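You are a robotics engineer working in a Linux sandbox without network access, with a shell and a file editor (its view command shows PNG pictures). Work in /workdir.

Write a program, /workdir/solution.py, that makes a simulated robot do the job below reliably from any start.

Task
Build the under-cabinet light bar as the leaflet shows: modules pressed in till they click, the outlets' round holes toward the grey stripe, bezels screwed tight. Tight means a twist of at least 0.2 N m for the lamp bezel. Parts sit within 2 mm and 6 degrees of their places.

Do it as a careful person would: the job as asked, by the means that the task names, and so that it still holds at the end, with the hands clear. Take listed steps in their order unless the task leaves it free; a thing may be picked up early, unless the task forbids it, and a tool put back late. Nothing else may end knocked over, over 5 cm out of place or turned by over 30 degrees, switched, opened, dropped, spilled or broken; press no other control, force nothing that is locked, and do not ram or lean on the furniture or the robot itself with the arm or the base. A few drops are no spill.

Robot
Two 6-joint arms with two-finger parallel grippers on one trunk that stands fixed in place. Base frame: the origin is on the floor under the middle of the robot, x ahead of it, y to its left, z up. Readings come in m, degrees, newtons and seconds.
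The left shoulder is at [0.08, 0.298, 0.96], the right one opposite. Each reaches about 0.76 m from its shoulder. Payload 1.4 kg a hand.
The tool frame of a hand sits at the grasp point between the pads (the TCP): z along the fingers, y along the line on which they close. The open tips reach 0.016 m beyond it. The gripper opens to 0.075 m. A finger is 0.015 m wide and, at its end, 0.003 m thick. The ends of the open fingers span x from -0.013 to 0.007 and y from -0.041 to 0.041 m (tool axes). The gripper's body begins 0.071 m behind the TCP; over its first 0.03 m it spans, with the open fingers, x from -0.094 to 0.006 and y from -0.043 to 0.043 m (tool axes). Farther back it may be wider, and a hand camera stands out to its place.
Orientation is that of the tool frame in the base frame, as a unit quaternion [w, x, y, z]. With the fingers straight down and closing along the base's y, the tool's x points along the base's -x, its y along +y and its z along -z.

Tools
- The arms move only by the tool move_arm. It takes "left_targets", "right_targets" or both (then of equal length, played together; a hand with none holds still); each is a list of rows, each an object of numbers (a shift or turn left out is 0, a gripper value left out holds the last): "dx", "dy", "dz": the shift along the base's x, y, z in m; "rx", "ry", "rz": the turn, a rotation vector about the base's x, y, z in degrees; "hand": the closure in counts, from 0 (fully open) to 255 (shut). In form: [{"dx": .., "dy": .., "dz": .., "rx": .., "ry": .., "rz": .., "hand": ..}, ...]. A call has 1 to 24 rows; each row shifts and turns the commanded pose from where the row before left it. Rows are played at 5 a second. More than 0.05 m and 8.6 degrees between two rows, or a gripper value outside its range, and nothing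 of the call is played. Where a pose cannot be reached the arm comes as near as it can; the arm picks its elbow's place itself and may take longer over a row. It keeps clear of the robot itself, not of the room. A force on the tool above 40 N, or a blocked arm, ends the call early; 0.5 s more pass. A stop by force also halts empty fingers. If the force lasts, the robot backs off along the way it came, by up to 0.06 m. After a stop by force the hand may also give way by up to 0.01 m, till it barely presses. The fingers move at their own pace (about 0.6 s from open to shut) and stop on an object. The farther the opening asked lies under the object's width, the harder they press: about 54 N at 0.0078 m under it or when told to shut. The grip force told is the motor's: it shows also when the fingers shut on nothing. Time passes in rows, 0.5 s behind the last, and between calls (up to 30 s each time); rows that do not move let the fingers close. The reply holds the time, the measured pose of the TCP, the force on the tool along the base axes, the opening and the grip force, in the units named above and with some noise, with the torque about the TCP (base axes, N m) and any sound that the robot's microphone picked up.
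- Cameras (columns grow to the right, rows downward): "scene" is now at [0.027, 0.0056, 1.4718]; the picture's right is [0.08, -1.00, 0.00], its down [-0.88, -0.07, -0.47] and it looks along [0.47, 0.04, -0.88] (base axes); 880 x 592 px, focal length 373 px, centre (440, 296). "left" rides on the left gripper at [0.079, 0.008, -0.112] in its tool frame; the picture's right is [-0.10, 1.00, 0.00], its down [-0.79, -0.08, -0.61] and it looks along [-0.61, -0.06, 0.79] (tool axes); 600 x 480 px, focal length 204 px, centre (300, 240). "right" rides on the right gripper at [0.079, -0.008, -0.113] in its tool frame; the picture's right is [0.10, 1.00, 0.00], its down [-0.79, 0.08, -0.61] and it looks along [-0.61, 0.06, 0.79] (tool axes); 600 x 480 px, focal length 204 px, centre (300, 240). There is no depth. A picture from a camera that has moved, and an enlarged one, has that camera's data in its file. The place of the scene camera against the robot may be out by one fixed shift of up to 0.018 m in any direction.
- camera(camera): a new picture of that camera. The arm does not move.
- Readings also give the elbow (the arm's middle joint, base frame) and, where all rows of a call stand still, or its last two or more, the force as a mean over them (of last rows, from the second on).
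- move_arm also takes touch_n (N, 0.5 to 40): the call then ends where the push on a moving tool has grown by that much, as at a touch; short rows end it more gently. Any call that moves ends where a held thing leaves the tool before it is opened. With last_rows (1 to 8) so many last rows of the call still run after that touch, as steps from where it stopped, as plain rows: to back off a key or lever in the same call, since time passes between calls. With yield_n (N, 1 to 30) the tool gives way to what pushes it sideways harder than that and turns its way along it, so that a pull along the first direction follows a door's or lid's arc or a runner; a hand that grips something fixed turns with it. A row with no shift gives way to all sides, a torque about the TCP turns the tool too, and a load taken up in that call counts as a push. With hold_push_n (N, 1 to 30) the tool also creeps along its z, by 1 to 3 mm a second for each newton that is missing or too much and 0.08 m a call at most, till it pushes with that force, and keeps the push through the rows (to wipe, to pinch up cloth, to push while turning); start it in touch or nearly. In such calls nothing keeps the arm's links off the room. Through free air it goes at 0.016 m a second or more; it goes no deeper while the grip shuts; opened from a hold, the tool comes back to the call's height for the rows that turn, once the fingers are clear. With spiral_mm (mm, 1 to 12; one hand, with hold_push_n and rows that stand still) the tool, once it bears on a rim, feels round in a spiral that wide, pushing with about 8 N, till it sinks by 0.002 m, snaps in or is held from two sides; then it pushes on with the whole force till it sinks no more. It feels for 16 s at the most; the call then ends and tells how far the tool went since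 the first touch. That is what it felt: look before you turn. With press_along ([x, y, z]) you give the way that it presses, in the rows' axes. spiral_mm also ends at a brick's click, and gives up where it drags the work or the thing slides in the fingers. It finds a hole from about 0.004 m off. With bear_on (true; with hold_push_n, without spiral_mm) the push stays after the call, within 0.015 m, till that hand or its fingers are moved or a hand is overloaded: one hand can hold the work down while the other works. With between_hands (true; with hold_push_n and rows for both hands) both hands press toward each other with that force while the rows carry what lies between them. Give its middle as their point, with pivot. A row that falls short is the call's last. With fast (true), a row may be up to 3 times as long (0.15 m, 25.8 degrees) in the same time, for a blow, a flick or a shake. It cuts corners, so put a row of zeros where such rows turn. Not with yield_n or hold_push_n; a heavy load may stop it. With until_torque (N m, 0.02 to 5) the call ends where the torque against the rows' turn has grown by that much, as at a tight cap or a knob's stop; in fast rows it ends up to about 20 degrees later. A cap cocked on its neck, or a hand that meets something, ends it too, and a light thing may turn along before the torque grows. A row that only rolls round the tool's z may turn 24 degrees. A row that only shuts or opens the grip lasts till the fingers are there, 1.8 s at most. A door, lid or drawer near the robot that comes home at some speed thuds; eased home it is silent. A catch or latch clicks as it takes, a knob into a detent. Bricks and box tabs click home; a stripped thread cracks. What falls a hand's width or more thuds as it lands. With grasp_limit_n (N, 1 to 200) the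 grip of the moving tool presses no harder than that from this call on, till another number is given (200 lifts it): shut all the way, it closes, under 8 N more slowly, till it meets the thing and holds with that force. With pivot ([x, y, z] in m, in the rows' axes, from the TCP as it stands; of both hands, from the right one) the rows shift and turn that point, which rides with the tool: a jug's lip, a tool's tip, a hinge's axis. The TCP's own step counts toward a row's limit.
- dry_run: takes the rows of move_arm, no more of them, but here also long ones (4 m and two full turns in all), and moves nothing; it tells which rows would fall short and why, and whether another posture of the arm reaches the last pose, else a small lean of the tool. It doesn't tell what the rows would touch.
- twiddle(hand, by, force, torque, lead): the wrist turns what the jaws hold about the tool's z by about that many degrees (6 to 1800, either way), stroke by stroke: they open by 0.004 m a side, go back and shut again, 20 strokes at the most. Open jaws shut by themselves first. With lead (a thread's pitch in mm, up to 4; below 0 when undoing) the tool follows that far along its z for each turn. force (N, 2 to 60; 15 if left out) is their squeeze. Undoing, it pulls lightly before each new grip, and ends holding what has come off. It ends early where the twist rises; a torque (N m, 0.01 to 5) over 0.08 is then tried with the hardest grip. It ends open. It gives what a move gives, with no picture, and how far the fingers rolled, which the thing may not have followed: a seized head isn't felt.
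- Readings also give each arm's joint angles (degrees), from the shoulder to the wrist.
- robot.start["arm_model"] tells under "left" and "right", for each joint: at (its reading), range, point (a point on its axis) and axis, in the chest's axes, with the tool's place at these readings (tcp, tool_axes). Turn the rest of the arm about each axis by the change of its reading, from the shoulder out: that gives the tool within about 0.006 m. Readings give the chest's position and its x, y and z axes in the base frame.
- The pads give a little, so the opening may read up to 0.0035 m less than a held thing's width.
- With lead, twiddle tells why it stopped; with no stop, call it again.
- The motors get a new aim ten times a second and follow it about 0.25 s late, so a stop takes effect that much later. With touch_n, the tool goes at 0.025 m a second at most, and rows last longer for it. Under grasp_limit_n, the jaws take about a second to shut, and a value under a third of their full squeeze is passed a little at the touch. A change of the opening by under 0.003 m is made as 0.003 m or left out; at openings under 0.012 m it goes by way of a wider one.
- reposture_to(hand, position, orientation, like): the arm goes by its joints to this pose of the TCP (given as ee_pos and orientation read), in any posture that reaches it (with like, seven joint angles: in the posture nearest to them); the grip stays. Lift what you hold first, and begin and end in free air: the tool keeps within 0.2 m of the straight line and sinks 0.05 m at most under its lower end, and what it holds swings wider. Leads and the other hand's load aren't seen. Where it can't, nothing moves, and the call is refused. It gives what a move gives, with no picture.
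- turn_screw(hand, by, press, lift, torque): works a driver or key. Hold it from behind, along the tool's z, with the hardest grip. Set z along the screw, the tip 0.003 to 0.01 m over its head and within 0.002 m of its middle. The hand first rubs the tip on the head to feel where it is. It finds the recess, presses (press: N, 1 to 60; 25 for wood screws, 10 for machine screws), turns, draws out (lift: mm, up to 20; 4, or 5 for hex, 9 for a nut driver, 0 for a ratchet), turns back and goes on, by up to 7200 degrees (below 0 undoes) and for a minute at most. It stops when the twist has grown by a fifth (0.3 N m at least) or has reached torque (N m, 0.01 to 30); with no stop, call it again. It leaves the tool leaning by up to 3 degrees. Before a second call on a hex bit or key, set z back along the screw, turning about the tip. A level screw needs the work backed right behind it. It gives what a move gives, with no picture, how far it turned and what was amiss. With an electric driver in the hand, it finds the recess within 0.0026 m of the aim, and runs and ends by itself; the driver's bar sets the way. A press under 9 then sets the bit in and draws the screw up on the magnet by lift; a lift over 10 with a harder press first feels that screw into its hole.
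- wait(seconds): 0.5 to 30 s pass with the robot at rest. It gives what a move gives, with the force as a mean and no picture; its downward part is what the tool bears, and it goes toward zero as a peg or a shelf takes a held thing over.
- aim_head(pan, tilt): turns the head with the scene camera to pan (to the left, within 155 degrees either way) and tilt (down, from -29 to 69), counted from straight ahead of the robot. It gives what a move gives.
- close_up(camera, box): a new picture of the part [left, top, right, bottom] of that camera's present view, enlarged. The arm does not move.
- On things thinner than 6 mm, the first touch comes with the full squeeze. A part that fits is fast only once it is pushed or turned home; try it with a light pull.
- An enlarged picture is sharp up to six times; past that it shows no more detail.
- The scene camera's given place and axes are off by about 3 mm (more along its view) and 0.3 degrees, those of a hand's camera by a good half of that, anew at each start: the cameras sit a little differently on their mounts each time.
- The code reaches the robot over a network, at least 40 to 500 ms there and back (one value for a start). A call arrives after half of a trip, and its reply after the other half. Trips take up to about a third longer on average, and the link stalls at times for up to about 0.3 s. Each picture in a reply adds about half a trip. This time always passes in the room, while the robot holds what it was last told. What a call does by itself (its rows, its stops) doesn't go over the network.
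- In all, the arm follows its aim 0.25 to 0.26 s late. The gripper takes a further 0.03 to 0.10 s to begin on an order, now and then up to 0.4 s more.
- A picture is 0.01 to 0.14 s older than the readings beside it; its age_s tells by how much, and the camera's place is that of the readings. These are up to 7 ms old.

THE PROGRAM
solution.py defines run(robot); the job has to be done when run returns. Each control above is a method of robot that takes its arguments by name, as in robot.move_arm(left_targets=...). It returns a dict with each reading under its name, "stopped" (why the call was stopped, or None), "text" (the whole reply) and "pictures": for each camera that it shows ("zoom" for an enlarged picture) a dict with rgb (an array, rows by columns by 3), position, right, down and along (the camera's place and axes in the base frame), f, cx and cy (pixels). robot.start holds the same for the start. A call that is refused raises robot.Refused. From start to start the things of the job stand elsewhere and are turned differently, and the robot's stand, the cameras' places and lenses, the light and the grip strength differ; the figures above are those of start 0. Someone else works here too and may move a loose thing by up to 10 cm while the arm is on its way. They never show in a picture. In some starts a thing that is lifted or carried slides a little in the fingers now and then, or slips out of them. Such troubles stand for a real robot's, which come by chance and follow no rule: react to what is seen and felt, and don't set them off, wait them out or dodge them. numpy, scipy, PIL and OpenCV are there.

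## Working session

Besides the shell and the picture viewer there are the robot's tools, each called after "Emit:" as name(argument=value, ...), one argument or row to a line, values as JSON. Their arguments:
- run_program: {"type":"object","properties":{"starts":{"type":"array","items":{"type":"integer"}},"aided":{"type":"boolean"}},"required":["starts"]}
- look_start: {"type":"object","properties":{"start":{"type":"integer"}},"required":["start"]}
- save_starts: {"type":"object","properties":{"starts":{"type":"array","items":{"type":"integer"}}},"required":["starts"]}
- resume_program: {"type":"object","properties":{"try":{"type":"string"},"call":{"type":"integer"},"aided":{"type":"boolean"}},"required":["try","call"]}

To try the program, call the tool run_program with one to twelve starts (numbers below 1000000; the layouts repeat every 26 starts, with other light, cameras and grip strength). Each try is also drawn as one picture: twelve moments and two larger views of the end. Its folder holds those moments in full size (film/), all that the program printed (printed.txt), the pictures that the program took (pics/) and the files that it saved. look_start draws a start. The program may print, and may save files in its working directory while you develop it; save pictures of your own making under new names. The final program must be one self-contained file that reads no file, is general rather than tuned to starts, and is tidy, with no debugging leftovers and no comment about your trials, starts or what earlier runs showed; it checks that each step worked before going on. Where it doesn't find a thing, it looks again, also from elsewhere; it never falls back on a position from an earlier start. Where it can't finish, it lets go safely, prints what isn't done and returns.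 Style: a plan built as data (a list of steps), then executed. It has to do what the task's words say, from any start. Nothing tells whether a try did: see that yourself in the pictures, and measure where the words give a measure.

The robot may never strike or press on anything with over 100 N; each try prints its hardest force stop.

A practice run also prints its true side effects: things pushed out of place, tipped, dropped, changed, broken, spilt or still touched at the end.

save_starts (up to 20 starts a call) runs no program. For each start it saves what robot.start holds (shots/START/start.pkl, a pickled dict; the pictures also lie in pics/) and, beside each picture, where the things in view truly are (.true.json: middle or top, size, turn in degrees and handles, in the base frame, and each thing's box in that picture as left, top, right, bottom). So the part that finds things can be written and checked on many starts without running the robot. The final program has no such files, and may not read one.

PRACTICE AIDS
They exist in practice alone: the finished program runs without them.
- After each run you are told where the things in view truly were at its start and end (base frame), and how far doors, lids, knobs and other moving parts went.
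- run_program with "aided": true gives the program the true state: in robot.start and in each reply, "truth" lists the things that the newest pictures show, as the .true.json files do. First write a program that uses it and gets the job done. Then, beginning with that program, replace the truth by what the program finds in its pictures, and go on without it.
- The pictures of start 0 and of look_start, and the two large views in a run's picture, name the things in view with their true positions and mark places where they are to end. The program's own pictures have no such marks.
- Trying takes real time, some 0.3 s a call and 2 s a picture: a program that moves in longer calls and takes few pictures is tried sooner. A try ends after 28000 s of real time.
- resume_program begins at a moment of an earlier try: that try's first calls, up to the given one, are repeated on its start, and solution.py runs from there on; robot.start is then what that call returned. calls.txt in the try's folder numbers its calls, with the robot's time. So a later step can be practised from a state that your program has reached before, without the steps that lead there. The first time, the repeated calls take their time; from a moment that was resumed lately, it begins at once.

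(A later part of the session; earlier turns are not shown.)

```bash
cd /workdir && cat src/a_geometry.py src/b_shapes.py src/c_vision.py
```

```text
"""Builds the under-cabinet light bar with two arms and three cameras."""
import collections
import functools
import itertools
import math
import re

import cv2
import numpy as np
from scipy import ndimage
from scipy.spatial import ConvexHull
from scipy.spatial.transform import Rotation

MM = 0.001
DEG = math.pi / 180
TABLE_Z = 0.74
BAR_Z = 0.773
SIDES = ("left", "right")


# ---------------------------------------------------------------- poses

def turn(axis, angle):
    """Rotation by an angle in degrees about x (0), y (1) or z (2)."""
    c, s = math.cos(angle * DEG), math.sin(angle * DEG)
    if axis == 0:
        return np.array([[1, 0, 0], [0, c, -s], [0, s, c]])
    if axis == 1:
        return np.array([[c, 0, s], [0, 1, 0], [-s, 0, c]])
    return np.array([[c, -s, 0], [s, c, 0], [0, 0, 1]])


def rot(vector):
    x, y, z = vector
    angle = math.sqrt(x * x + y * y + z * z) + 1e-30
    k = np.array([[0, -z, y], [z, 0, -x], [-y, x, 0]]) / angle
    return np.eye(3) + math.sin(angle) * k + (1 - math.cos(angle)) * k @ k


def rotvec(matrix):
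    v = 0.5 * np.array([matrix[2, 1] - matrix[1, 2], matrix[0, 2] - matrix[2, 0], matrix[1, 0] - matrix[0, 1]])
    sine, cosine = math.sqrt(v @ v), (np.trace(matrix) - 1) / 2
    if cosine < -0.9:
        return Rotation.from_matrix(matrix).as_rotvec()
    return v * math.atan2(sine, cosine) / (sine + 1e-30)


def frame(position=(0, 0, 0), rotation=None):
    pose = np.eye(4)
    pose[:3, 3] = position
    if rotation is not None:
        pose[:3, :3] = rotation
    return pose


def upright(x, y, z, yaw=0.0):
    return frame((x, y, z), turn(2, yaw))


def inverse(pose):
    return frame(-pose[:3, :3].T @ pose[:3, 3], pose[:3, :3].T)


def shifted(pose, shift):
    return frame(pose[:3, 3] + shift, pose[:3, :3])


def raised(pose, height):
    return shifted(pose, (0, 0, height))


def apply(pose, points):
    return np.asarray(points) @ pose[:3, :3].T + pose[:3, 3]


def yaw_of(pose):
    return math.atan2(pose[1, 0] - pose[0, 1], pose[0, 0] + pose[1, 1]) / DEG


def lean_of(pose):
    return math.acos(min(1.0, max(-1.0, pose[2, 2]))) / DEG


def wrap(angle, period=360):
    return (angle + period / 2) % period - period / 2


def apart(a, b):
    """Distance and angle between two poses."""
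    return norm(b[:3, 3] - a[:3, 3]), norm(rotvec(b[:3, :3] @ a[:3, :3].T)) / DEG


def norm(vector):
    return float(np.linalg.norm(vector))


def unit(vectors):
    return vectors / (np.linalg.norm(vectors, axis=-1, keepdims=True) + 1e-12)


def attitude(heading, tilt, bank=0.0):
    """Fingers down, leaning toward the heading by tilt; bank lifts one end of the closing line."""
    return turn(2, heading) @ turn(0, bank) @ turn(1, -tilt) @ np.diag([-1.0, 1.0, -1.0])


# ---------------------------------------------------------------- kinematics

ARM_BASE = {"left": np.array([0.06, 0.3, 0.96]), "right": np.array([0.06, -0.3, 0.96])}
SHOULDER, UPPER_ARM, FOREARM, WRIST = 0.02, 0.264, 0.2522, 0.074
HAND = np.array([0.044, 0.0, 0.1663])
JOINT_LOW = np.array([-120, -80, 0, -72, -86, -116])
JOINT_HIGH = np.array([120, 114, 155, 99, 86, 116])


def forward(side, q):
    """Tool pose for swing, shoulder, elbow, wrist pitch, wrist yaw and roll in degrees."""
    a, b, c = q[1] * DEG, (q[1] + q[2]) * DEG, (q[1] + q[2] + q[3]) * DEG
    out = SHOULDER + UPPER_ARM * math.sin(a) + FOREARM * math.sin(b) + WRIST * math.sin(c)
    up = UPPER_ARM * math.cos(a) + FOREARM * math.cos(b) + WRIST * math.cos(c)
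    swing = turn(2, q[0])
    rotation = swing @ turn(1, c / DEG) @ turn(0, q[4]) @ turn(2, q[5])
    return frame(ARM_BASE[side] + swing @ (out, 0, up) + rotation @ HAND, rotation)


def solve(side, rotations, positions, bend=0.0):
    """Joint angles and spare reach for one or many tool poses; the elbow keeps at least this bend."""
    w = positions - rotations @ HAND - ARM_BASE[side]
    swing = np.arctan2(w[..., 1], w[..., 0])
    cs, sn = np.cos(swing)[..., None], np.sin(swing)[..., None]
    ahead = cs * rotations[..., 0, :] + sn * rotations[..., 1, :]
    across = cs * rotations[..., 1, :] - sn * rotations[..., 0, :]
    pitch = np.arctan2(ahead[..., 2], rotations[..., 2, 2]) % (2 * np.pi)
    out = np.hypot(w[..., 0], w[..., 1]) - SHOULDER - WRIST * np.sin(pitch)
    up = w[..., 2] - WRIST * np.cos(pitch)
    span = np.hypot(out, up)
    cosine = (span ** 2 - UPPER_ARM ** 2 - FOREARM ** 2) / (2 * UPPER_ARM * FOREARM)
    elbow = np.arccos(np.clip(cosine, -1, math.cos(bend * DEG)))
    shoulder = np.arctan2(out, up) - np.arctan2(FOREARM * np.sin(elbow), UPPER_ARM + FOREARM * np.cos(elbow))
    q = np.stack([swing, shoulder, elbow, pitch - shoulder - elbow, np.arcsin(np.clip(-across[..., 2], -1, 1)),
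                  np.arctan2(across[..., 0], across[..., 1])], -1)
    return q / DEG, UPPER_ARM + FOREARM - span


def joints(side, pose, bend=0.0):
    return solve(side, pose[:3, :3], pose[:3, 3], bend)[0]


def outward(side, pose):
    """The level direction from an arm's base to a place."""
    return unit((pose[:3, 3] - ARM_BASE[side]) * (1, 1, 0))


def jacobian(side, q, point):
    """Shift of a point of the tool (m) and the tool's turn, for a radian of each joint."""
    pose = forward(side, q)
    columns = []
    for nudge in 0.01 * np.eye(6):
        moved = forward(side, q + nudge)
        columns.append(np.r_[apply(moved, point) - apply(pose, point), rotvec(moved[:3, :3] @ pose[:3, :3].T)])
    return np.array(columns).T / (0.01 * DEG)
# ---------------------------------------------------------------- shapes (given in mm)

class Shape:
    """Edges for matching against pictures and convex solids for hiding them.

    The origin is the middle of the underside. Polarity +1 means brighter on the left of an
    edge's direction as seen from the camera, -1 darker, 0 not known.
    """

    def __init__(self):
        self.samples = np.zeros((0, 12))
        self.cones = []
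        self.solids = []
        self.openings = []
        self.hulls = []

    def _add(self, points, tangents, polarity, out=(0, 0, 0), fillet=0.0, weight=1.0):
        block = np.zeros((len(points), 12))
        block[:, :3], block[:, 3:6], block[:, 6:9] = points * MM, tangents, out
        block[:, 9:] = polarity, fillet * MM, weight
        self.samples = np.vstack([self.samples, block])

    def line(self, a, b, polarity=0, step=1.5, trim=1.0, **more):
        a, b = np.array(a, float), np.array(b, float)
        length = norm(b - a)
        along = np.linspace(trim, length - trim, max(2, int(length / step)))
        self._add(a + along[:, None] * unit(b - a), unit(b - a), polarity, **more)

    def rectangle(self, x, y, z, half_x, half_y, polarity=0, rise=1, **more):
        corners = [(x - half_x, y - half_y, z), (x + half_x, y - half_y, z),
                   (x + half_x, y + half_y, z), (x - half_x, y + half_y, z)]
        for k, side in enumerate([(0, -1), (1, 0), (0, 1), (-1, 0)]):
            self.line(corners[k], corners[(k + 1) % 4], polarity, out=unit(np.array([*side, rise])), **more)

    def circle(self, radius, z, polarity=0, y=0.0, rise=1, **more):
        angles = np.linspace(0, 2 * np.pi, int(radius * 3.5) + 8, endpoint=False)
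        radial = np.c_[np.cos(angles), np.sin(angles), 0 * angles]
        self._add(radial * radius + (0, y, z), np.cross((0, 0, 1), radial), polarity,
                  out=unit(radial + (0, 0, rise)), **more)

    def solid(self, corners):
        corners = np.array(corners, float) * MM
        self.solids.append(np.unique(ConvexHull(corners).equations.round(7), axis=0))
        self.hulls.append(corners)

    def joined(self, other, place):
        """This shape with another one fixed to it."""
        whole, added = Shape(), other.samples.copy()
        added[:, :3] = apply(place, added[:, :3])
        added[:, 3:9] = (added[:, 3:9].reshape(-1, 2, 3) @ place[:3, :3].T).reshape(-1, 6)
        whole.samples = np.vstack([self.samples, added[added[:, 11] >= 1][::2]])
        whole.solids, whole.hulls = list(self.solids), list(self.hulls)
        for corners in other.hulls:
            whole.solid(apply(place, corners) / MM)
        whole.samples = whole.samples[whole.depth(whole.samples[:, :3]) < 1.2 * MM]
        return whole

    def depth(self, points):
        """How deep points lie within the solids; below 0 outside."""
        return np.max([-(points @ planes[:, :3].T + planes[:, 3]).max(-1) for planes in self.solids], 0)

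    def box(self, x, y, z):
        self.solid(list(itertools.product(x, y, z)))

    def block(self, half_x, half_y, low, high, fillet=0.0, top=1.0, bottom=1.0):
        """A box with its edges; top and bottom weigh the level ones."""
        self.box((-half_x, half_x), (-half_y, half_y), (low, high))
        trim = 1.0 + fillet
        if top:
            self.rectangle(0, 0, high, half_x, half_y, fillet=fillet, trim=trim, weight=top)
        if bottom:
            self.rectangle(0, 0, low, half_x, half_y, rise=-1, fillet=fillet, trim=trim, weight=bottom)
        for i, j in itertools.product((-1, 1), repeat=2):
            self.line((i * half_x, j * half_y, low), (i * half_x, j * half_y, high),
                      out=unit(np.array([i, j, 0])), fillet=fillet, trim=trim)

    def cone(self, low_radius, low, high_radius, high, y=0.0, outline=True):
        angles = np.arange(24) * np.pi / 12
        self.solid([(r * math.cos(a), y + r * math.sin(a), z)
                    for r, z in ((low_radius, low), (high_radius, high)) for a in angles])
        if outline:
            self.cones.append(np.array([low_radius, low, high_radius, high]) * MM)

    def edges(self, eye):
        """Points, directions, polarities and weights of the edges that show from a point."""
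        s = self.samples
        points, tangents, out, fillet = s[:, :3], s[:, 3:6], s[:, 6:9], s[:, 10:11]
        grazing = unit(np.cross(tangents, points - eye))
        facing = (grazing * out).sum(1, keepdims=True)
        outline = abs(facing) > math.sqrt(0.5)
        points = points + fillet * (np.where(outline, grazing * np.sign(facing), out) - math.sqrt(2) * out)
        found = [np.c_[points, tangents, s[:, 9], s[:, 11] * np.where(outline | (fillet < 1 * MM), 1, 0.15)[:, 0]]]
        for low_radius, low, high_radius, high in self.cones:
            slope = (high_radius - low_radius) / (high - low)
            cosine = (low_radius + slope * (eye[2] - low)) / (math.hypot(eye[0], eye[1]) + 1e-9)
            for sign in (-1, 1) if abs(cosine) < 0.95 else ():
                angle = math.atan2(eye[1], eye[0]) + sign * math.acos(cosine)
                radial = np.array([math.cos(angle), math.sin(angle), 0])
                a, b = radial * low_radius + (0, 0, low), radial * high_radius + (0, 0, high)
                steps = np.linspace(0.12, 0.88, max(2, int((high - low) / (1.5 * MM))))[:, None]
                found.append(np.c_[a + steps * (b - a), 0 * steps + unit(b - a), 0 * steps, 0 * steps + 1])
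        found = np.vstack(found)
        points = found[:, :3]
        within, shut_in = np.zeros((2, len(points)), bool)
        for radius, z in np.reshape(self.openings, (-1, 2)) * MM:
            below = (np.hypot(points[:, 0], points[:, 1]) < radius + 1e-4) & (points[:, 2] < z - 1e-4)
            way_out = points + (eye - points) * (z - points[:, 2:]) / np.maximum(eye[2] - points[:, 2:], 1e-6)
            within |= below
            shut_in |= below & (np.hypot(way_out[:, 0], way_out[:, 1]) > radius - 0.5 * MM)
        return found[~np.where(within, shut_in, self.hides(points, eye, -0.75 * MM))]

    def hides(self, points, eye, margin):
        hidden = np.zeros(len(points), bool)
        for planes in self.solids:
            height = points @ planes[:, :3].T + planes[:, 3] - margin
            climb = (eye - points) @ planes[:, :3].T
            cross = -height / np.where(abs(climb) < 1e-12, 1e-12, climb)
            enter = np.where(climb <= -1e-12, cross, 0).max(1).clip(0)
            hidden |= enter < np.where(climb > -1e-12, cross, 1).min(1).clip(None, 1)
        return hidden


SOCKETS = (172, 0, -172)
POCKETS = (110, 62, -62, -110)
BAR_END = 215


def bar_shape():
    """The housing; its origin is the middle of its top."""
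    shape = Shape()
    shape.box((-40, 40), (-BAR_END, BAR_END), (-32, 0))
    shape.rectangle(0, 0, 0, 40, BAR_END, 1, step=2.5)
    for y in POCKETS:
        shape.rectangle(0, y, 0, 17.5, 14.5, -1)
    for y in SOCKETS:
        shape.circle(20, 5.8, -1, y=y)
        shape.cone(24, 0, 23.5, 5.8, y=y, outline=False)
    return shape


def module_shape(kind):
    shape = Shape()
    shape.block(17.2, 14.2, 1.4, 21.2, top=0)
    shape.block(21.05, 17.5, 21.2, 32.05, fillet=1.5)
    if kind == "switch":
        shape.box((-13, 13), (-8.9, 8.9), (32, 35))
        shape.rectangle(0, 0, 35, 13, 8.9, weight=0.3)
    if kind == "usb":
        for x in (-6.8, 6.8):
            shape.rectangle(x, 0, 32.05, 2.4, 6.85, weight=0.2)
    return shape


def cover_shape():
    """The slot opens toward -y."""
    shape = Shape()
    shape.block(40.05, 7.75, 0.2, 29.9, fillet=0.65, bottom=0)
    shape.line((-40, 7.75, 0.2), (40, 7.75, 0.2))
    for x in (-1, 1):
        shape.line((40 * x, -7.75, 0.2), (40 * x, 7.75, 0.2))
        shape.line((40 * x, -7.75, 0.2), (12.75 * x, -7.75, 0.2))
    shape.samples[abs(shape.samples[:, 4]) > 0.5, 11] = 3
    return shape


def lamp_shape():
    shape = Shape()
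    shape.cone(19.4, 0, 19.4, 15.6)
    shape.cone(8.5, 15.6, 7.2, 20.6)
    shape.circle(19.4, 15.6)
    shape.circle(19.4, 0.5, weight=0.5)
    shape.circle(19.4, 11.6, weight=0.3)
    shape.circle(19.4, 8.35, weight=0.3)
    shape.circle(8.5, 15.6, weight=0.3)
    shape.circle(7.2, 20.6, weight=0.5)
    return shape


def reflector_shape():
    shape = Shape()
    shape.cone(19.25, 0, 19.25, 10.9)
    shape.circle(19.25, 10.9)
    shape.circle(19.25, 0.8, weight=0.3)
    shape.circle(16.3, 10.9)
    shape.circle(16.3, 6.4, weight=0.7)
    shape.circle(9.1, 3.4)
    shape.circle(9.1, 0.8, weight=0.5)
    shape.openings = [(16.3, 10.9), (9.1, 3.4)]
    return shape


def lens_shape():
    shape = Shape()
    shape.cone(19.3, 4, 19.3, 10.05)
    shape.circle(19.3, 10.05)
    shape.circle(19.3, 4)
    return shape


def bezel_shape():
    shape = Shape()
    shape.cone(28, 0, 28.7, 30)
    shape.cone(28.5, 30, 28, 37.3, outline=False)
    shape.circle(26.3, 39)
    shape.circle(15.8, 39, -1)
    shape.circle(28, 0.1, weight=0.5)
    return shape


def leaflet_shape():
    """A board that leans back from its foot."""
    shape = Shape()
    shape.line((0, -207, 0), (0, 207, 0))
    for y in (-207, 207):
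        shape.line((0, y, 0), (38, y, 60), step=1)
    for x in range(0, 160, 4):
        shape.box((x - 2, 200), (-209, 209), (0, 1.65 * x + 9))
    return shape


def hand_shape(gap):
    """Fingers and gripper body in the tool frame."""
    shape = Shape()
    half = gap / MM / 2
    for side in (-1, 1):
        tip = [(x, side * (half + y), 15.5) for x in (-6, 7.2) for y in (0.3, 2.8)]
        knee = [(x, side * (half + y), -12) for x in (-26, 7.6) for y in (0.3, 8)]
        root = [(x, side * (half + y), -60) for x in (-60, 8.5) for y in (2, 29)]
        shape.solid(tip + knee)
        shape.solid(knee + root)
    shape.box((-94, 9), (-70, 70), (-101, -68))
    return shape


BAR, LEAFLET = bar_shape(), leaflet_shape()
SHAPES = {"outlet": module_shape("outlet"), "usb": module_shape("usb"), "switch": module_shape("switch"),
          "cover": cover_shape(), "lamp": lamp_shape(), "reflector": reflector_shape(), "lens": lens_shape(),
          "bezel": bezel_shape()}
MODULES = ("outlet", "usb", "switch")
ROUND = ("lamp", "reflector", "lens", "bezel")
# ---------------------------------------------------------------- pictures

View = collections.namedtuple("View", "camera hand")


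class Picture:
    """One camera picture with the camera's place as the robot reads it."""

    def __init__(self, camera, data):
        self.camera = camera
        self.rgb = np.asarray(data["rgb"])
        self.f, self.centre = float(data["f"]), np.array([data["cx"], data["cy"]], float)
        u, _, vt = np.linalg.svd(np.array([data["right"], data["down"], data["along"]], float).T)
        self.read = frame(data["position"], u @ vt)
        self.image = cv2.GaussianBlur(self.rgb.astype(np.float32), (0, 0), 0.8)
        self.size = np.array(self.rgb.shape[1::-1])
        self.hand = None
        self._field = None

    def project(self, points):
        return self.centre + self.f * points[..., :2] / np.maximum(points[..., 2:], 1e-3)

    def inside(self, points, border=3):
        uv = self.project(points)
        return (points[..., 2] > 0.03) & ((uv > border) & (uv < self.size - border)).all(-1)

    def sample(self, uv, image=None):
        maps = (uv - 0.5).astype(np.float32).reshape(-1, uv.shape[-2], 2)
        values = cv2.remap(self.image if image is None else image, maps, None, cv2.INTER_LINEAR,
                           borderMode=cv2.BORDER_REPLICATE)
        return values.reshape(*uv.shape[:-1], -1)

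    def normals(self, points, tangents):
        along = unit(self.project(points + 1e-4 * tangents) - self.project(points))
        return np.c_[along[:, 1], -along[:, 0]]

    def field(self):
        """Edge direction (as a doubled angle) and brightness slope, both scaled to at most one."""
        if self._field is None:
            self._field = edge_field(self.image)
        return self._field

    def trace(self, points, normals, polarity, reach):
        """Pixel offsets along the normals to the likeliest edges, and those edges' strength."""
        steps = np.arange(-math.ceil(reach) - 2, math.ceil(reach) + 2.1, 0.5)
        lines = self.project(points)[:, None] + steps[:, None] * normals[:, None]
        across = normals[:, None, ::-1] * (1, -1)
        profile = sum(self.sample(lines + k * across) for k in (-1.2, 0, 1.2)) / 3
        slope = profile[:, 3:] - profile[:, :-3]
        size = np.sqrt((slope ** 2).mean(2))
        size = np.where(slope.sum(2) * polarity[:, None] < 0, 0.1 * size, size)
        steps = steps[:-3] + 0.75
        strength = size / (size + 3 + 0.03 * profile[:, 1:-2].mean(2))
        peak = (size[:, 1:-1] >= size[:, :-2]) & (size[:, 1:-1] > size[:, 2:])
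        score = peak * (strength ** 2 * size ** 0.25 * np.exp(-0.5 * (steps / reach) ** 2))[:, 1:-1]
        rows, best = np.arange(len(points)), score.argmax(1) + 1
        a, b, c = size[rows, best - 1], size[rows, best], size[rows, best + 1]
        offset = steps[best] + 0.25 * np.clip((a - c) / np.minimum(a - 2 * b + c, -1e-6), -1, 1)
        brighter = slope[rows, best].mean(1) / (profile[rows, best + 1].mean(1) + 10)
        return offset + 0.45 * np.tanh(2 * brighter), strength[rows, best] * peak[rows, best - 1]


def edge_field(image, blur=1.0):
    image = cv2.GaussianBlur(image, (0, 0), 0.7)
    gx, gy = cv2.Sobel(image, cv2.CV_32F, 1, 0) / 8, cv2.Sobel(image, cv2.CV_32F, 0, 1) / 8
    xx, yy, xy = (gx * gx).mean(2), (gy * gy).mean(2), (gx * gy).mean(2)
    power = xx + yy + (1.5 + 0.02 * image.mean(2)) ** 2
    field = np.dstack([(xx - yy) / power, 2 * xy / power, gx.mean(2) / np.sqrt(power), gy.mean(2) / np.sqrt(power)])
    return cv2.GaussianBlur(field, (0, 0), blur)


def edge_code(normals, polarity):
    """What edge_field holds on an ideal edge."""
    x, y, signed = normals[:, 0], normals[:, 1], abs(polarity)
    return np.c_[(x * x - y * y) * (1 - signed), 2 * x * y * (1 - signed), x * polarity, y * polarity]


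def visible_edges(picture, shape, pose, blockers=()):
    """A shape's edges in camera axes; pose and the blockers' poses are in camera axes too."""
    edges = shape.edges(inverse(pose)[:3, 3])
    edges[:, :3], edges[:, 3:6] = apply(pose, edges[:, :3]), edges[:, 3:6] @ pose[:3, :3].T
    edges = edges[picture.inside(edges[:, :3])]
    for other, place, margin in blockers:
        back = inverse(place)
        edges = edges[~other.hides(apply(back, edges[:, :3]), back[:3, 3], margin)]
    return edges


def shift_scores(picture, edges, shifts):
    """How well the edges lie on the picture's edges after each of the shifts (camera axes)."""
    edges = edges[::max(1, len(edges) // 150)]
    code = edge_code(picture.normals(edges[:, :3], edges[:, 3:6]), edges[:, 6]) * edges[:, 7:]
    points = edges[None, :, :3] + shifts[:, None]
    values = picture.sample(picture.project(points), picture.field()) * picture.inside(points)[..., None]
    return np.einsum("snk,nk->s", values, code) / edges[:, 7].sum()


def peaks(scores, count, width=3):
    """Indices of the highest local maxima of an array."""
    found = np.argwhere(scores == ndimage.maximum_filter(scores, width, mode="nearest"))
    return found[np.argsort(-scores[tuple(found.T)])[:count]]
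```

```bash
cd /workdir && cat src/d_tracker.py src/e_arm.py
```

```text
# ---------------------------------------------------------------- where things truly are

ARM_STATE = {"left": 0, "right": 21}
SCENE_STATE, BAR_STATE, PART_STATE = slice(42, 48), slice(48, 51), slice(51, 57)
BACKLASH = 0.13
JOINT_SCATTER = 0.17
REACHES = ((2, 1.2, 0.7, 0.5), (6, 4, 3, 2, 1.2, 0.7, 0.5))


def twist(values):
    return frame(values[:3] * MM, rot(values[3:] * DEG))


class Tracker:
    """A Kalman filter over the arms' errors, the cameras' mounts, the bar and one part (mm, degrees).

    Each arm has six joint offsets, three sags, six mount errors and six offsets that fade as it moves.
    """

    def __init__(self):
        arm_mean = np.r_[np.zeros(6), 0.4, 0.15, 2.0, np.zeros(12)]
        arm_spread = np.r_[[2.0] * 6, 0.4, 0.4, 1.5, [1.8] * 3, [0.17] * 3, [JOINT_SCATTER] * 6]
        self.state = np.r_[arm_mean, arm_mean, np.zeros(15)]
        self.cov = np.diag(np.r_[arm_spread, arm_spread, [10] * 3, [0.3] * 3, 30, 30, 5, np.zeros(6)] ** 2)
        self.mounts = {}
        self.shape, self.holder, self.nominal = None, None, np.eye(4)
        self.built = BAR

    def offsets(self, side, q, lag, state=None):
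        own = (self.state if state is None else state)[ARM_STATE[side]:]
        a, b, c = np.sin(np.cumsum(q[1:4]) * DEG)
        wrist = 0.12 * c
        elbow = wrist + 0.48 * b
        sag = np.r_[0, own[6:9] * (elbow + 0.77 * a, elbow, wrist), 0, 0]
        return own[:6] + sag + own[15:21] - BACKLASH * lag

    def tool(self, side, q, lag, state=None):
        return forward(side, q + self.offsets(side, q, lag, state))

    def camera(self, picture, state=None):
        state = self.state if state is None else state
        if picture.hand is None:
            return picture.read @ twist(state[SCENE_STATE])
        side, (q, lag, _) = picture.camera, picture.hand
        return self.tool(side, q, lag, state) @ self.mount(side, state)

    def mount(self, side, state):
        return self.mounts[side] @ twist(state[ARM_STATE[side] + 9:ARM_STATE[side] + 15])

    def bar(self, state=None):
        x, y, yaw = (self.state if state is None else state)[BAR_STATE]
        return upright(x * MM, y * MM, BAR_Z, yaw)

    def part(self, state=None):
        """The followed part's pose: in the frame of the hand or the bar that holds it, else in the base frame."""
        return self.nominal @ twist((self.state if state is None else state)[PART_STATE])

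    def follow(self, shape, pose, spread, holder=None):
        self.shape, self.holder, self.nominal = shape, holder, pose
        self.state[PART_STATE] = 0
        self.cov[PART_STATE], self.cov[:, PART_STATE] = 0, 0
        self.loosen(PART_STATE, spread)

    def place_bar(self, x, y, yaw, spread):
        self.state[BAR_STATE] = x / MM, y / MM, yaw
        self.cov[BAR_STATE], self.cov[:, BAR_STATE] = 0, 0
        self.loosen(BAR_STATE, spread)

    def forget(self):
        self.follow(None, np.eye(4), np.zeros(6))

    def loosen(self, where, spread):
        self.cov[where, where] += np.diag(np.array(spread, float) ** 2)

    def arm_moved(self, side, travel):
        keep = np.ones(len(self.state))
        where = slice(ARM_STATE[side] + 15, ARM_STATE[side] + 21)
        keep[where] = np.exp(-abs(travel) / 20)
        self.state *= keep
        self.cov *= np.outer(keep, keep)
        self.loosen(where, JOINT_SCATTER * np.sqrt(1 - keep[where] ** 2))

    def seen(self, picture, what, state=None):
        """Pose of the bar, the part or the hand in the camera's axes."""
        state = self.state if state is None else state
        if what == "hand":
            return inverse(self.mount(picture.camera, state))
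        if what == "part" and self.holder in SIDES:
            return inverse(self.mount(self.holder, state)) @ self.part(state)
        pose = inverse(self.camera(picture, state))
        if what == "bar" or self.holder == "bar":
            pose = pose @ self.bar(state)
        return pose if what == "bar" else pose @ self.part(state)

    def _slopes(self, picture, what):
        """How the pose in the camera's axes twists with each entry of the state."""
        back = inverse(self.seen(picture, what))
        slopes = np.zeros((6, len(self.state)))
        start = ARM_STATE.get(picture.camera)
        own = np.r_[SCENE_STATE] if start is None else np.arange(start, start + 21)
        for k in np.r_[own, BAR_STATE, PART_STATE]:
            state = self.state.copy()
            state[k] += 0.01
            change = self.seen(picture, what, state) @ back
            slopes[:, k] = np.r_[change[:3, 3], rotvec(change[:3, :3])] / 0.01
        return slopes

    def edges(self, picture, what):
        bar, blockers = self.seen(picture, "bar"), []
        if picture.hand is not None:
            blockers.append((hand_shape(picture.hand[2]), self.seen(picture, "hand"), 1.2 * MM))
        if what == "part":
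            blockers.append((self.built, bar, -0.5 * MM))
            return visible_edges(picture, self.shape, self.seen(picture, "part"), blockers)
        if self.shape is not None and self.holder in (None, "bar", picture.camera):
            blockers.append((self.shape, self.seen(picture, "part"), 1.5 * MM))
        return visible_edges(picture, self.built, bar, blockers)

    def _guesses(self, picture, what, span, rolls, count):
        """States for the best of a grid of shifts across the view, and of rolls about it."""
        edges = self.edges(picture, what)
        if len(edges) < 12:
            return []
        ray = unit(np.median(edges[:, :3], axis=0))
        middle = ray * np.median(np.linalg.norm(edges[:, :3], axis=1))
        a = unit(np.cross(ray, (0, 1, 0)))
        b = np.cross(ray, a)
        steps = np.linspace(-span, span, 2 * min(25, int(span * picture.f / middle[2] / 1.5) + 1) + 1)
        shifts = (steps[:, None, None] * a + steps[:, None] * b).reshape(-1, 3)
        scores = []
        for roll in rolls:
            rolled, spin = edges.copy(), rot(ray * roll * DEG)
            rolled[:, :3], rolled[:, 3:6] = edges[:, :3] @ spin.T, edges[:, 3:6] @ spin.T
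            scores.append(shift_scores(picture, rolled, shifts).reshape(len(steps), -1))
        rows = [np.r_[a, np.cross(middle, a)], np.r_[b, np.cross(middle, b)], np.r_[0, 0, 0, ray]]
        used = 3 if len(rolls) > 1 else 2
        slopes = np.array(rows[:used]) @ self._slopes(picture, what)
        noise = np.diag(np.array([0.1 * MM, 0.1 * MM, 0.5 * DEG])[:used] ** 2)
        gain = self.cov @ slopes.T @ np.linalg.inv(slopes @ self.cov @ slopes.T + noise)
        return [self.state + gain @ np.array([steps[i], steps[j], rolls[k] * DEG])[:used]
                for k, i, j in peaks(np.array(scores), count)]

    def _measure(self, picture, what, reach, slopes):
        edges = self.edges(picture, what)
        if len(edges) < 12:
            return None
        points = edges[:, :3]
        normals = picture.normals(points, edges[:, 3:6])
        scale = picture.f / points[:, 2]
        reach = max(1.2, reach * MM * float(np.median(scale)))
        offset, strength = picture.trace(points, normals, edges[:, 6], reach)
        push = np.c_[normals, -(normals * points[:, :2]).sum(1) / points[:, 2]] * scale[:, None]
        noise = np.hypot(0.3, 0.1 * MM * scale)
        return (np.c_[push, np.cross(points, push)] @ slopes, offset, strength, edges[:, 7], noise, reach)

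    def _refine(self, pictures, what, start, reaches):
        """Draws the state onto the pictures' edges. Returns the covariance and the share of edges found."""
        slopes, identity = None, np.eye(len(start))
        for reach in reaches:
            if slopes is None or reach > 1.5:
                slopes = [self._slopes(picture, what) for picture in pictures]
            found = [self._measure(picture, what, reach, slope) for picture, slope in zip(pictures, slopes)]
            found = [measured for measured in found if measured]
            step = np.zeros(len(start))
            for _ in range(4):
                normal, pull = 0 * identity, 0 * step
                for rows, offset, strength, weight, noise, pixels in found:
                    miss = (offset - rows @ step) / np.maximum(1.5 * noise, 0.4 * pixels)
                    weights = weight * strength ** 2 / (1 + miss ** 2) ** 2 / noise ** 2 / (1 + weight.sum() / 60)
                    normal += rows.T @ (rows * weights[:, None])
                    pull += rows.T @ (weights * offset)
                cov = np.linalg.solve(identity + self.cov @ normal, self.cov)
                step = start - self.state + cov @ (pull - normal @ (start - self.state))
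            self.state = self.state + step
        hits = sum(weight @ ((abs(offset - rows @ step) < 2.2 * noise) & (strength > 0.35))
                   for rows, offset, strength, weight, noise, _ in found)
        return (cov + cov.T) / 2, hits / (8 + sum(measured[3].sum() for measured in found))

    def fit(self, pictures, what, span=0, rolls=(0,), least=0.5):
        """Fits the bar or the part, first sought up to span (mm) from where it is expected.

        Returns the share of its edges that were found; under the least share nothing is changed.
        """
        start = self.state
        guesses = self._guesses(pictures[0], what, span * MM, rolls, 3) if span else []
        best = (0.0, start, self.cov)
        order = REACHES[::-1] if what == "bar" and len(rolls) > 1 else REACHES
        for reaches, guess in itertools.product(order, guesses[:1] + [start] + guesses[1:]):
            if best[0] > (0.75 if reaches is order[0] else 0.65):
                break
            self.state = guess
            cov, share = self._refine(pictures, what, start, reaches)
            if share > best[0]:
                best = (share, self.state, cov)
        self.state, self.cov = best[1:] if best[0] >= least else (start, self.cov)
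        return best[0]
# ---------------------------------------------------------------- arms

FRICTION = np.array([0.36, 1.4, 0.7, 0.68, 0.66, 0.58])
STIFFNESS = np.array([80, 80, 80, 10, 10, 10]) * DEG
PARK_JOINTS = {"left": np.array([55.0, 10, 90, 75, 0, 0]), "right": np.array([-55.0, 10, 90, 75, 0, 0])}
LEAST_BEND = 11.0
OPEN = 75 * MM
DOWN = np.array([0, 0, -1.0])


class Trouble(Exception):
    """Something didn't go as it should."""


def read_pose(reply, side):
    w, x, y, z = reply[side + "_orientation"]
    return frame(reply[side + "_ee_pos"], Rotation.from_quat([x, y, z, w]).as_matrix())


def counts(gap):
    return float(np.clip(255 * (1 - gap / OPEN), 0, 255))


class Arm:
    """Moves one arm to true poses, leading each joint by its friction."""

    def __init__(self, robot, tracker, side):
        self.robot, self.tracker, self.side = robot, tracker, side
        self.q = joints(side, read_pose(robot.start, side))
        self.aim, self.lag = self.q.copy(), np.zeros(6)
        self.friction = FRICTION.copy()
        self.doubt = np.array([np.diag([0.5, (0.3 * friction) ** 2]) for friction in FRICTION])
        self.reply, self.gap, self.clicked = robot.start, robot.start[side + "_finger_gap"], False
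        model, eye = robot.start["arm_model"][side], Picture(side, robot.start["pictures"][side])
        chest = frame(robot.start["chest position"], np.array(robot.start["chest axes"]).T)
        u, _, vt = np.linalg.svd(np.array(model["tool_axes"]).T)
        tracker.mounts[side] = inverse(chest @ frame(model["tcp"], u @ vt)) @ eye.read

    def pose(self):
        return self.tracker.tool(self.side, self.q, self.lag)

    def view(self):
        """A stand-in for a picture taken now, to tell where things would show."""
        return View(self.side, (self.q, self.lag, self.gap))

    def wanted(self, pose):
        """The joint readings at which the tool truly has this pose."""
        true = joints(self.side, pose)
        read = true - self.tracker.offsets(self.side, true, self.lag)
        return joints(self.side, forward(self.side, read), LEAST_BEND) if read[2] < LEAST_BEND else read

    def note(self, reply):
        q = joints(self.side, read_pose(reply, self.side))
        self.tracker.arm_moved(self.side, np.maximum(abs(q - self.q) - 0.1, 0))
        self.q, self.reply, self.gap = q, reply, reply[self.side + "_finger_gap"]
        self.clicked |= bool(re.search(r"heard:.*(snap|click)", reply["text"]))
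        if reply["stopped"]:
            self.restart()

    def restart(self):
        """After a stop the robot aims at where the tool is."""
        self.aim = self.q.copy()
        self.doubt[:, 0, 0] += 2

    def line(self, pose, start=None, step=25 * MM):
        """Joint readings along a straight way."""
        start = self.pose() if start is None else start
        shift, spin = pose[:3, 3] - start[:3, 3], rotvec(pose[:3, :3] @ start[:3, :3].T)
        n = max(1, math.ceil(norm(shift) / step), math.ceil(norm(spin) / (5 * DEG)))
        return [self.wanted(frame(start[:3, 3] + shift * k / n, rot(spin * k / n) @ start[:3, :3]))
                for k in range(1, n + 1)]

    def sweep(self, goal, start=None, pace=1.0):
        """Joint readings along a way on which all joints turn evenly."""
        start = self.q if start is None else start
        n = 1
        while True:
            path = [start + (goal - start) * k / n for k in range(n + 1)]
            longest = max(self._steps(a, b) for a, b in zip(path, path[1:])) / pace
            if longest <= 1:
                return path[1:]
            n = math.ceil(n * longest)

    def _steps(self, a, b):
        distance, angle = apart(forward(self.side, a), forward(self.side, b))
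        return max(distance / 0.045, angle / 8)

    def strain(self, q, point, force):
        """How far the soft joints' aim must lie beyond them for a point of the tool to push so."""
        return jacobian(self.side, q, point)[:3].T @ force / STIFFNESS

    def rows(self, path, point=(0, 0, 0), force=(0, 0, 0)):
        """Rows for a way of joint readings; the commanded pose is taken to follow them."""
        rows, last = [], self.q
        for q in path:
            moving = np.clip(abs(q - last) / 0.15, 0, 1)
            self.lag = self.lag + moving * (np.sign(q - last) - self.lag)
            rows += self.rows_to(q + self.lag * self.friction + (self.strain(q, point, force) if any(force) else 0))
            last = q
        return rows

    def rows_to(self, aim):
        rows = []
        for q in self.sweep(aim, self.aim):
            a, b = forward(self.side, self.aim), forward(self.side, q)
            values = np.r_[b[:3, 3] - a[:3, 3], rotvec(b[:3, :3] @ a[:3, :3].T) / DEG]
            rows.append(dict(zip(("dx", "dy", "dz", "rx", "ry", "rz"), map(float, values))))
            self.aim = q.copy()
        return rows

    def play(self, rows, may_stop=False, **options):
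        """Plays rows and tells whether all of them ran."""
        for first in range(0, len(rows), 24):
            self.note(self.robot.move_arm(**{self.side + "_targets": rows[first:first + 24]}, **options))
            if self.reply["stopped"] and may_stop:
                return False
            if self.reply["stopped"]:
                raise Trouble(f"the {self.side} arm was stopped: {self.reply['stopped']}")
        return True

    def follow(self, path, rest=3):
        """Goes a way through free air."""
        start = self.q
        before = (self.q, self.aim, self.lag)  #D
        self.play(self.rows(path) + [{}] * rest)
        moves(self, before, path, rest)  #D
        if rest > 1:
            self.learn(start, path[-1])

    def learn(self, start, goal):
        """Where the joints came to rest tells of their true aim and their friction."""
        error = self.q - goal
        if apart(forward(self.side, self.q), forward(self.side, goal))[0] > 0.03:
            self.restart()
            raise Trouble(f"the {self.side} arm didn't get where it was sent")
        self.doubt[:, 0, 0] += 0.02 + np.minimum(abs(self.q - start) / 120, 0.4)
        self.doubt[:, 1, 1] += (0.03 * FRICTION) ** 2
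        sliding = ((self.q - start) * self.lag > 0.3) | (error * self.lag < -0.15)
        for k in np.flatnonzero(sliding & (abs(self.lag) > 0.9)):
            slope = np.array([1, -self.lag[k]])
            gain = self.doubt[k] @ slope / (slope @ self.doubt[k] @ slope + 0.1)
            self.doubt[k] -= np.outer(gain, slope @ self.doubt[k])
            self.aim[k], self.friction[k] = (self.aim[k], self.friction[k]) + gain * np.clip(error[k], -2, 2)
        self.friction = np.clip(self.friction, 0.3 * FRICTION, 2 * FRICTION)

    def go(self, pose, step=25 * MM, rest=3):
        self.follow(self.line(pose, step=step), rest)

    def rise(self, height, step=10 * MM):
        self.go(raised(self.pose(), height), step, rest=2)

    def bear(self, keys, point, rest=1, **options):
        """Goes through pairs of a pose and the force with which a point of the tool is to push there."""
        rows = []
        self.lag[1] = 1
        for pose, force in keys:
            q = self.wanted(pose)
            rows += self.rows_to(q + self.lag * self.friction * (1, 1, 1, 0, 0, 0) + self.strain(q, point, force))
        return self.play(rows + [{}] * rest, **options)

    def firm_push(self, pose, point, force):
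        """The straightest push with this downward force that the soft joints can give, if there is one."""
        q, away = self.wanted(pose), outward(self.side, pose)
        for slant in np.arange(0, 0.46, 0.05):
            push = force * (DOWN + slant * away)
            distance, angle = apart(forward(self.side, q), forward(self.side, q + self.strain(q, point, push)))
            if distance < 0.122 and angle < 18:
                return push
        return None

    def relax(self):
        """Stops pushing, and stays."""
        self.play(self.rows_to(self.q + np.clip(self.aim - self.q, -0.5 * self.friction, 0.5 * self.friction)) + [{}])

    def spread(self, gap):
        if abs(gap - self.gap) > 1.5 * MM:
            self.play([{"hand": counts(gap)}])

    def shut(self, force):
        self.play([{"hand": 255}, {}], grasp_limit_n=force)

    def picture(self, around=None, radius=None):
        """The hand camera's whole view, or an enlarged one round a point in the camera's axes."""
        if around is None:
            data = self.robot.camera(camera=self.side)["pictures"][self.side]
        else:
            whole = self.robot.start["pictures"][self.side]
            size = np.array(np.shape(whole["rgb"])[1::-1])
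            middle = np.array([whole["cx"], whole["cy"]]) + whole["f"] * around[:2] / around[2]
            half = size / size[1] * np.clip(whole["f"] * radius / around[2], size[1] / 12, size[1] / 2.2)
            middle = np.clip(middle, half + 0.01, size - half - 0.01)
            data = enlarge(self.robot, self.side, middle - half, middle + half)
        picture = Picture(self.side, data)
        q = joints(self.side, picture.read @ inverse(self.tracker.mounts[self.side]))
        picture.hand = (q, self.lag.copy(), self.gap)
        return picture


def enlarge(robot, camera, low, high):
    return robot.close_up(camera=camera, box=[float(v) for v in (*low, *high)])["pictures"]["zoom"]


def move_both(left, right, left_path, right_path):
    starts = left.q, right.q
    rows = [left.rows(left_path), right.rows(right_path)]
    count = max(map(len, rows)) + 3
    rows = [own + [{}] * (count - len(own)) for own in rows]
    for first in range(0, count, 24):
        reply = left.robot.move_arm(left_targets=rows[0][first:first + 24], right_targets=rows[1][first:first + 24])
        left.note(reply)
        right.note(reply)
        if reply["stopped"]:
            raise Trouble(f"the arms were stopped: {reply['stopped']}")
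    left.learn(starts[0], left_path[-1])
    right.learn(starts[1], right_path[-1])
```

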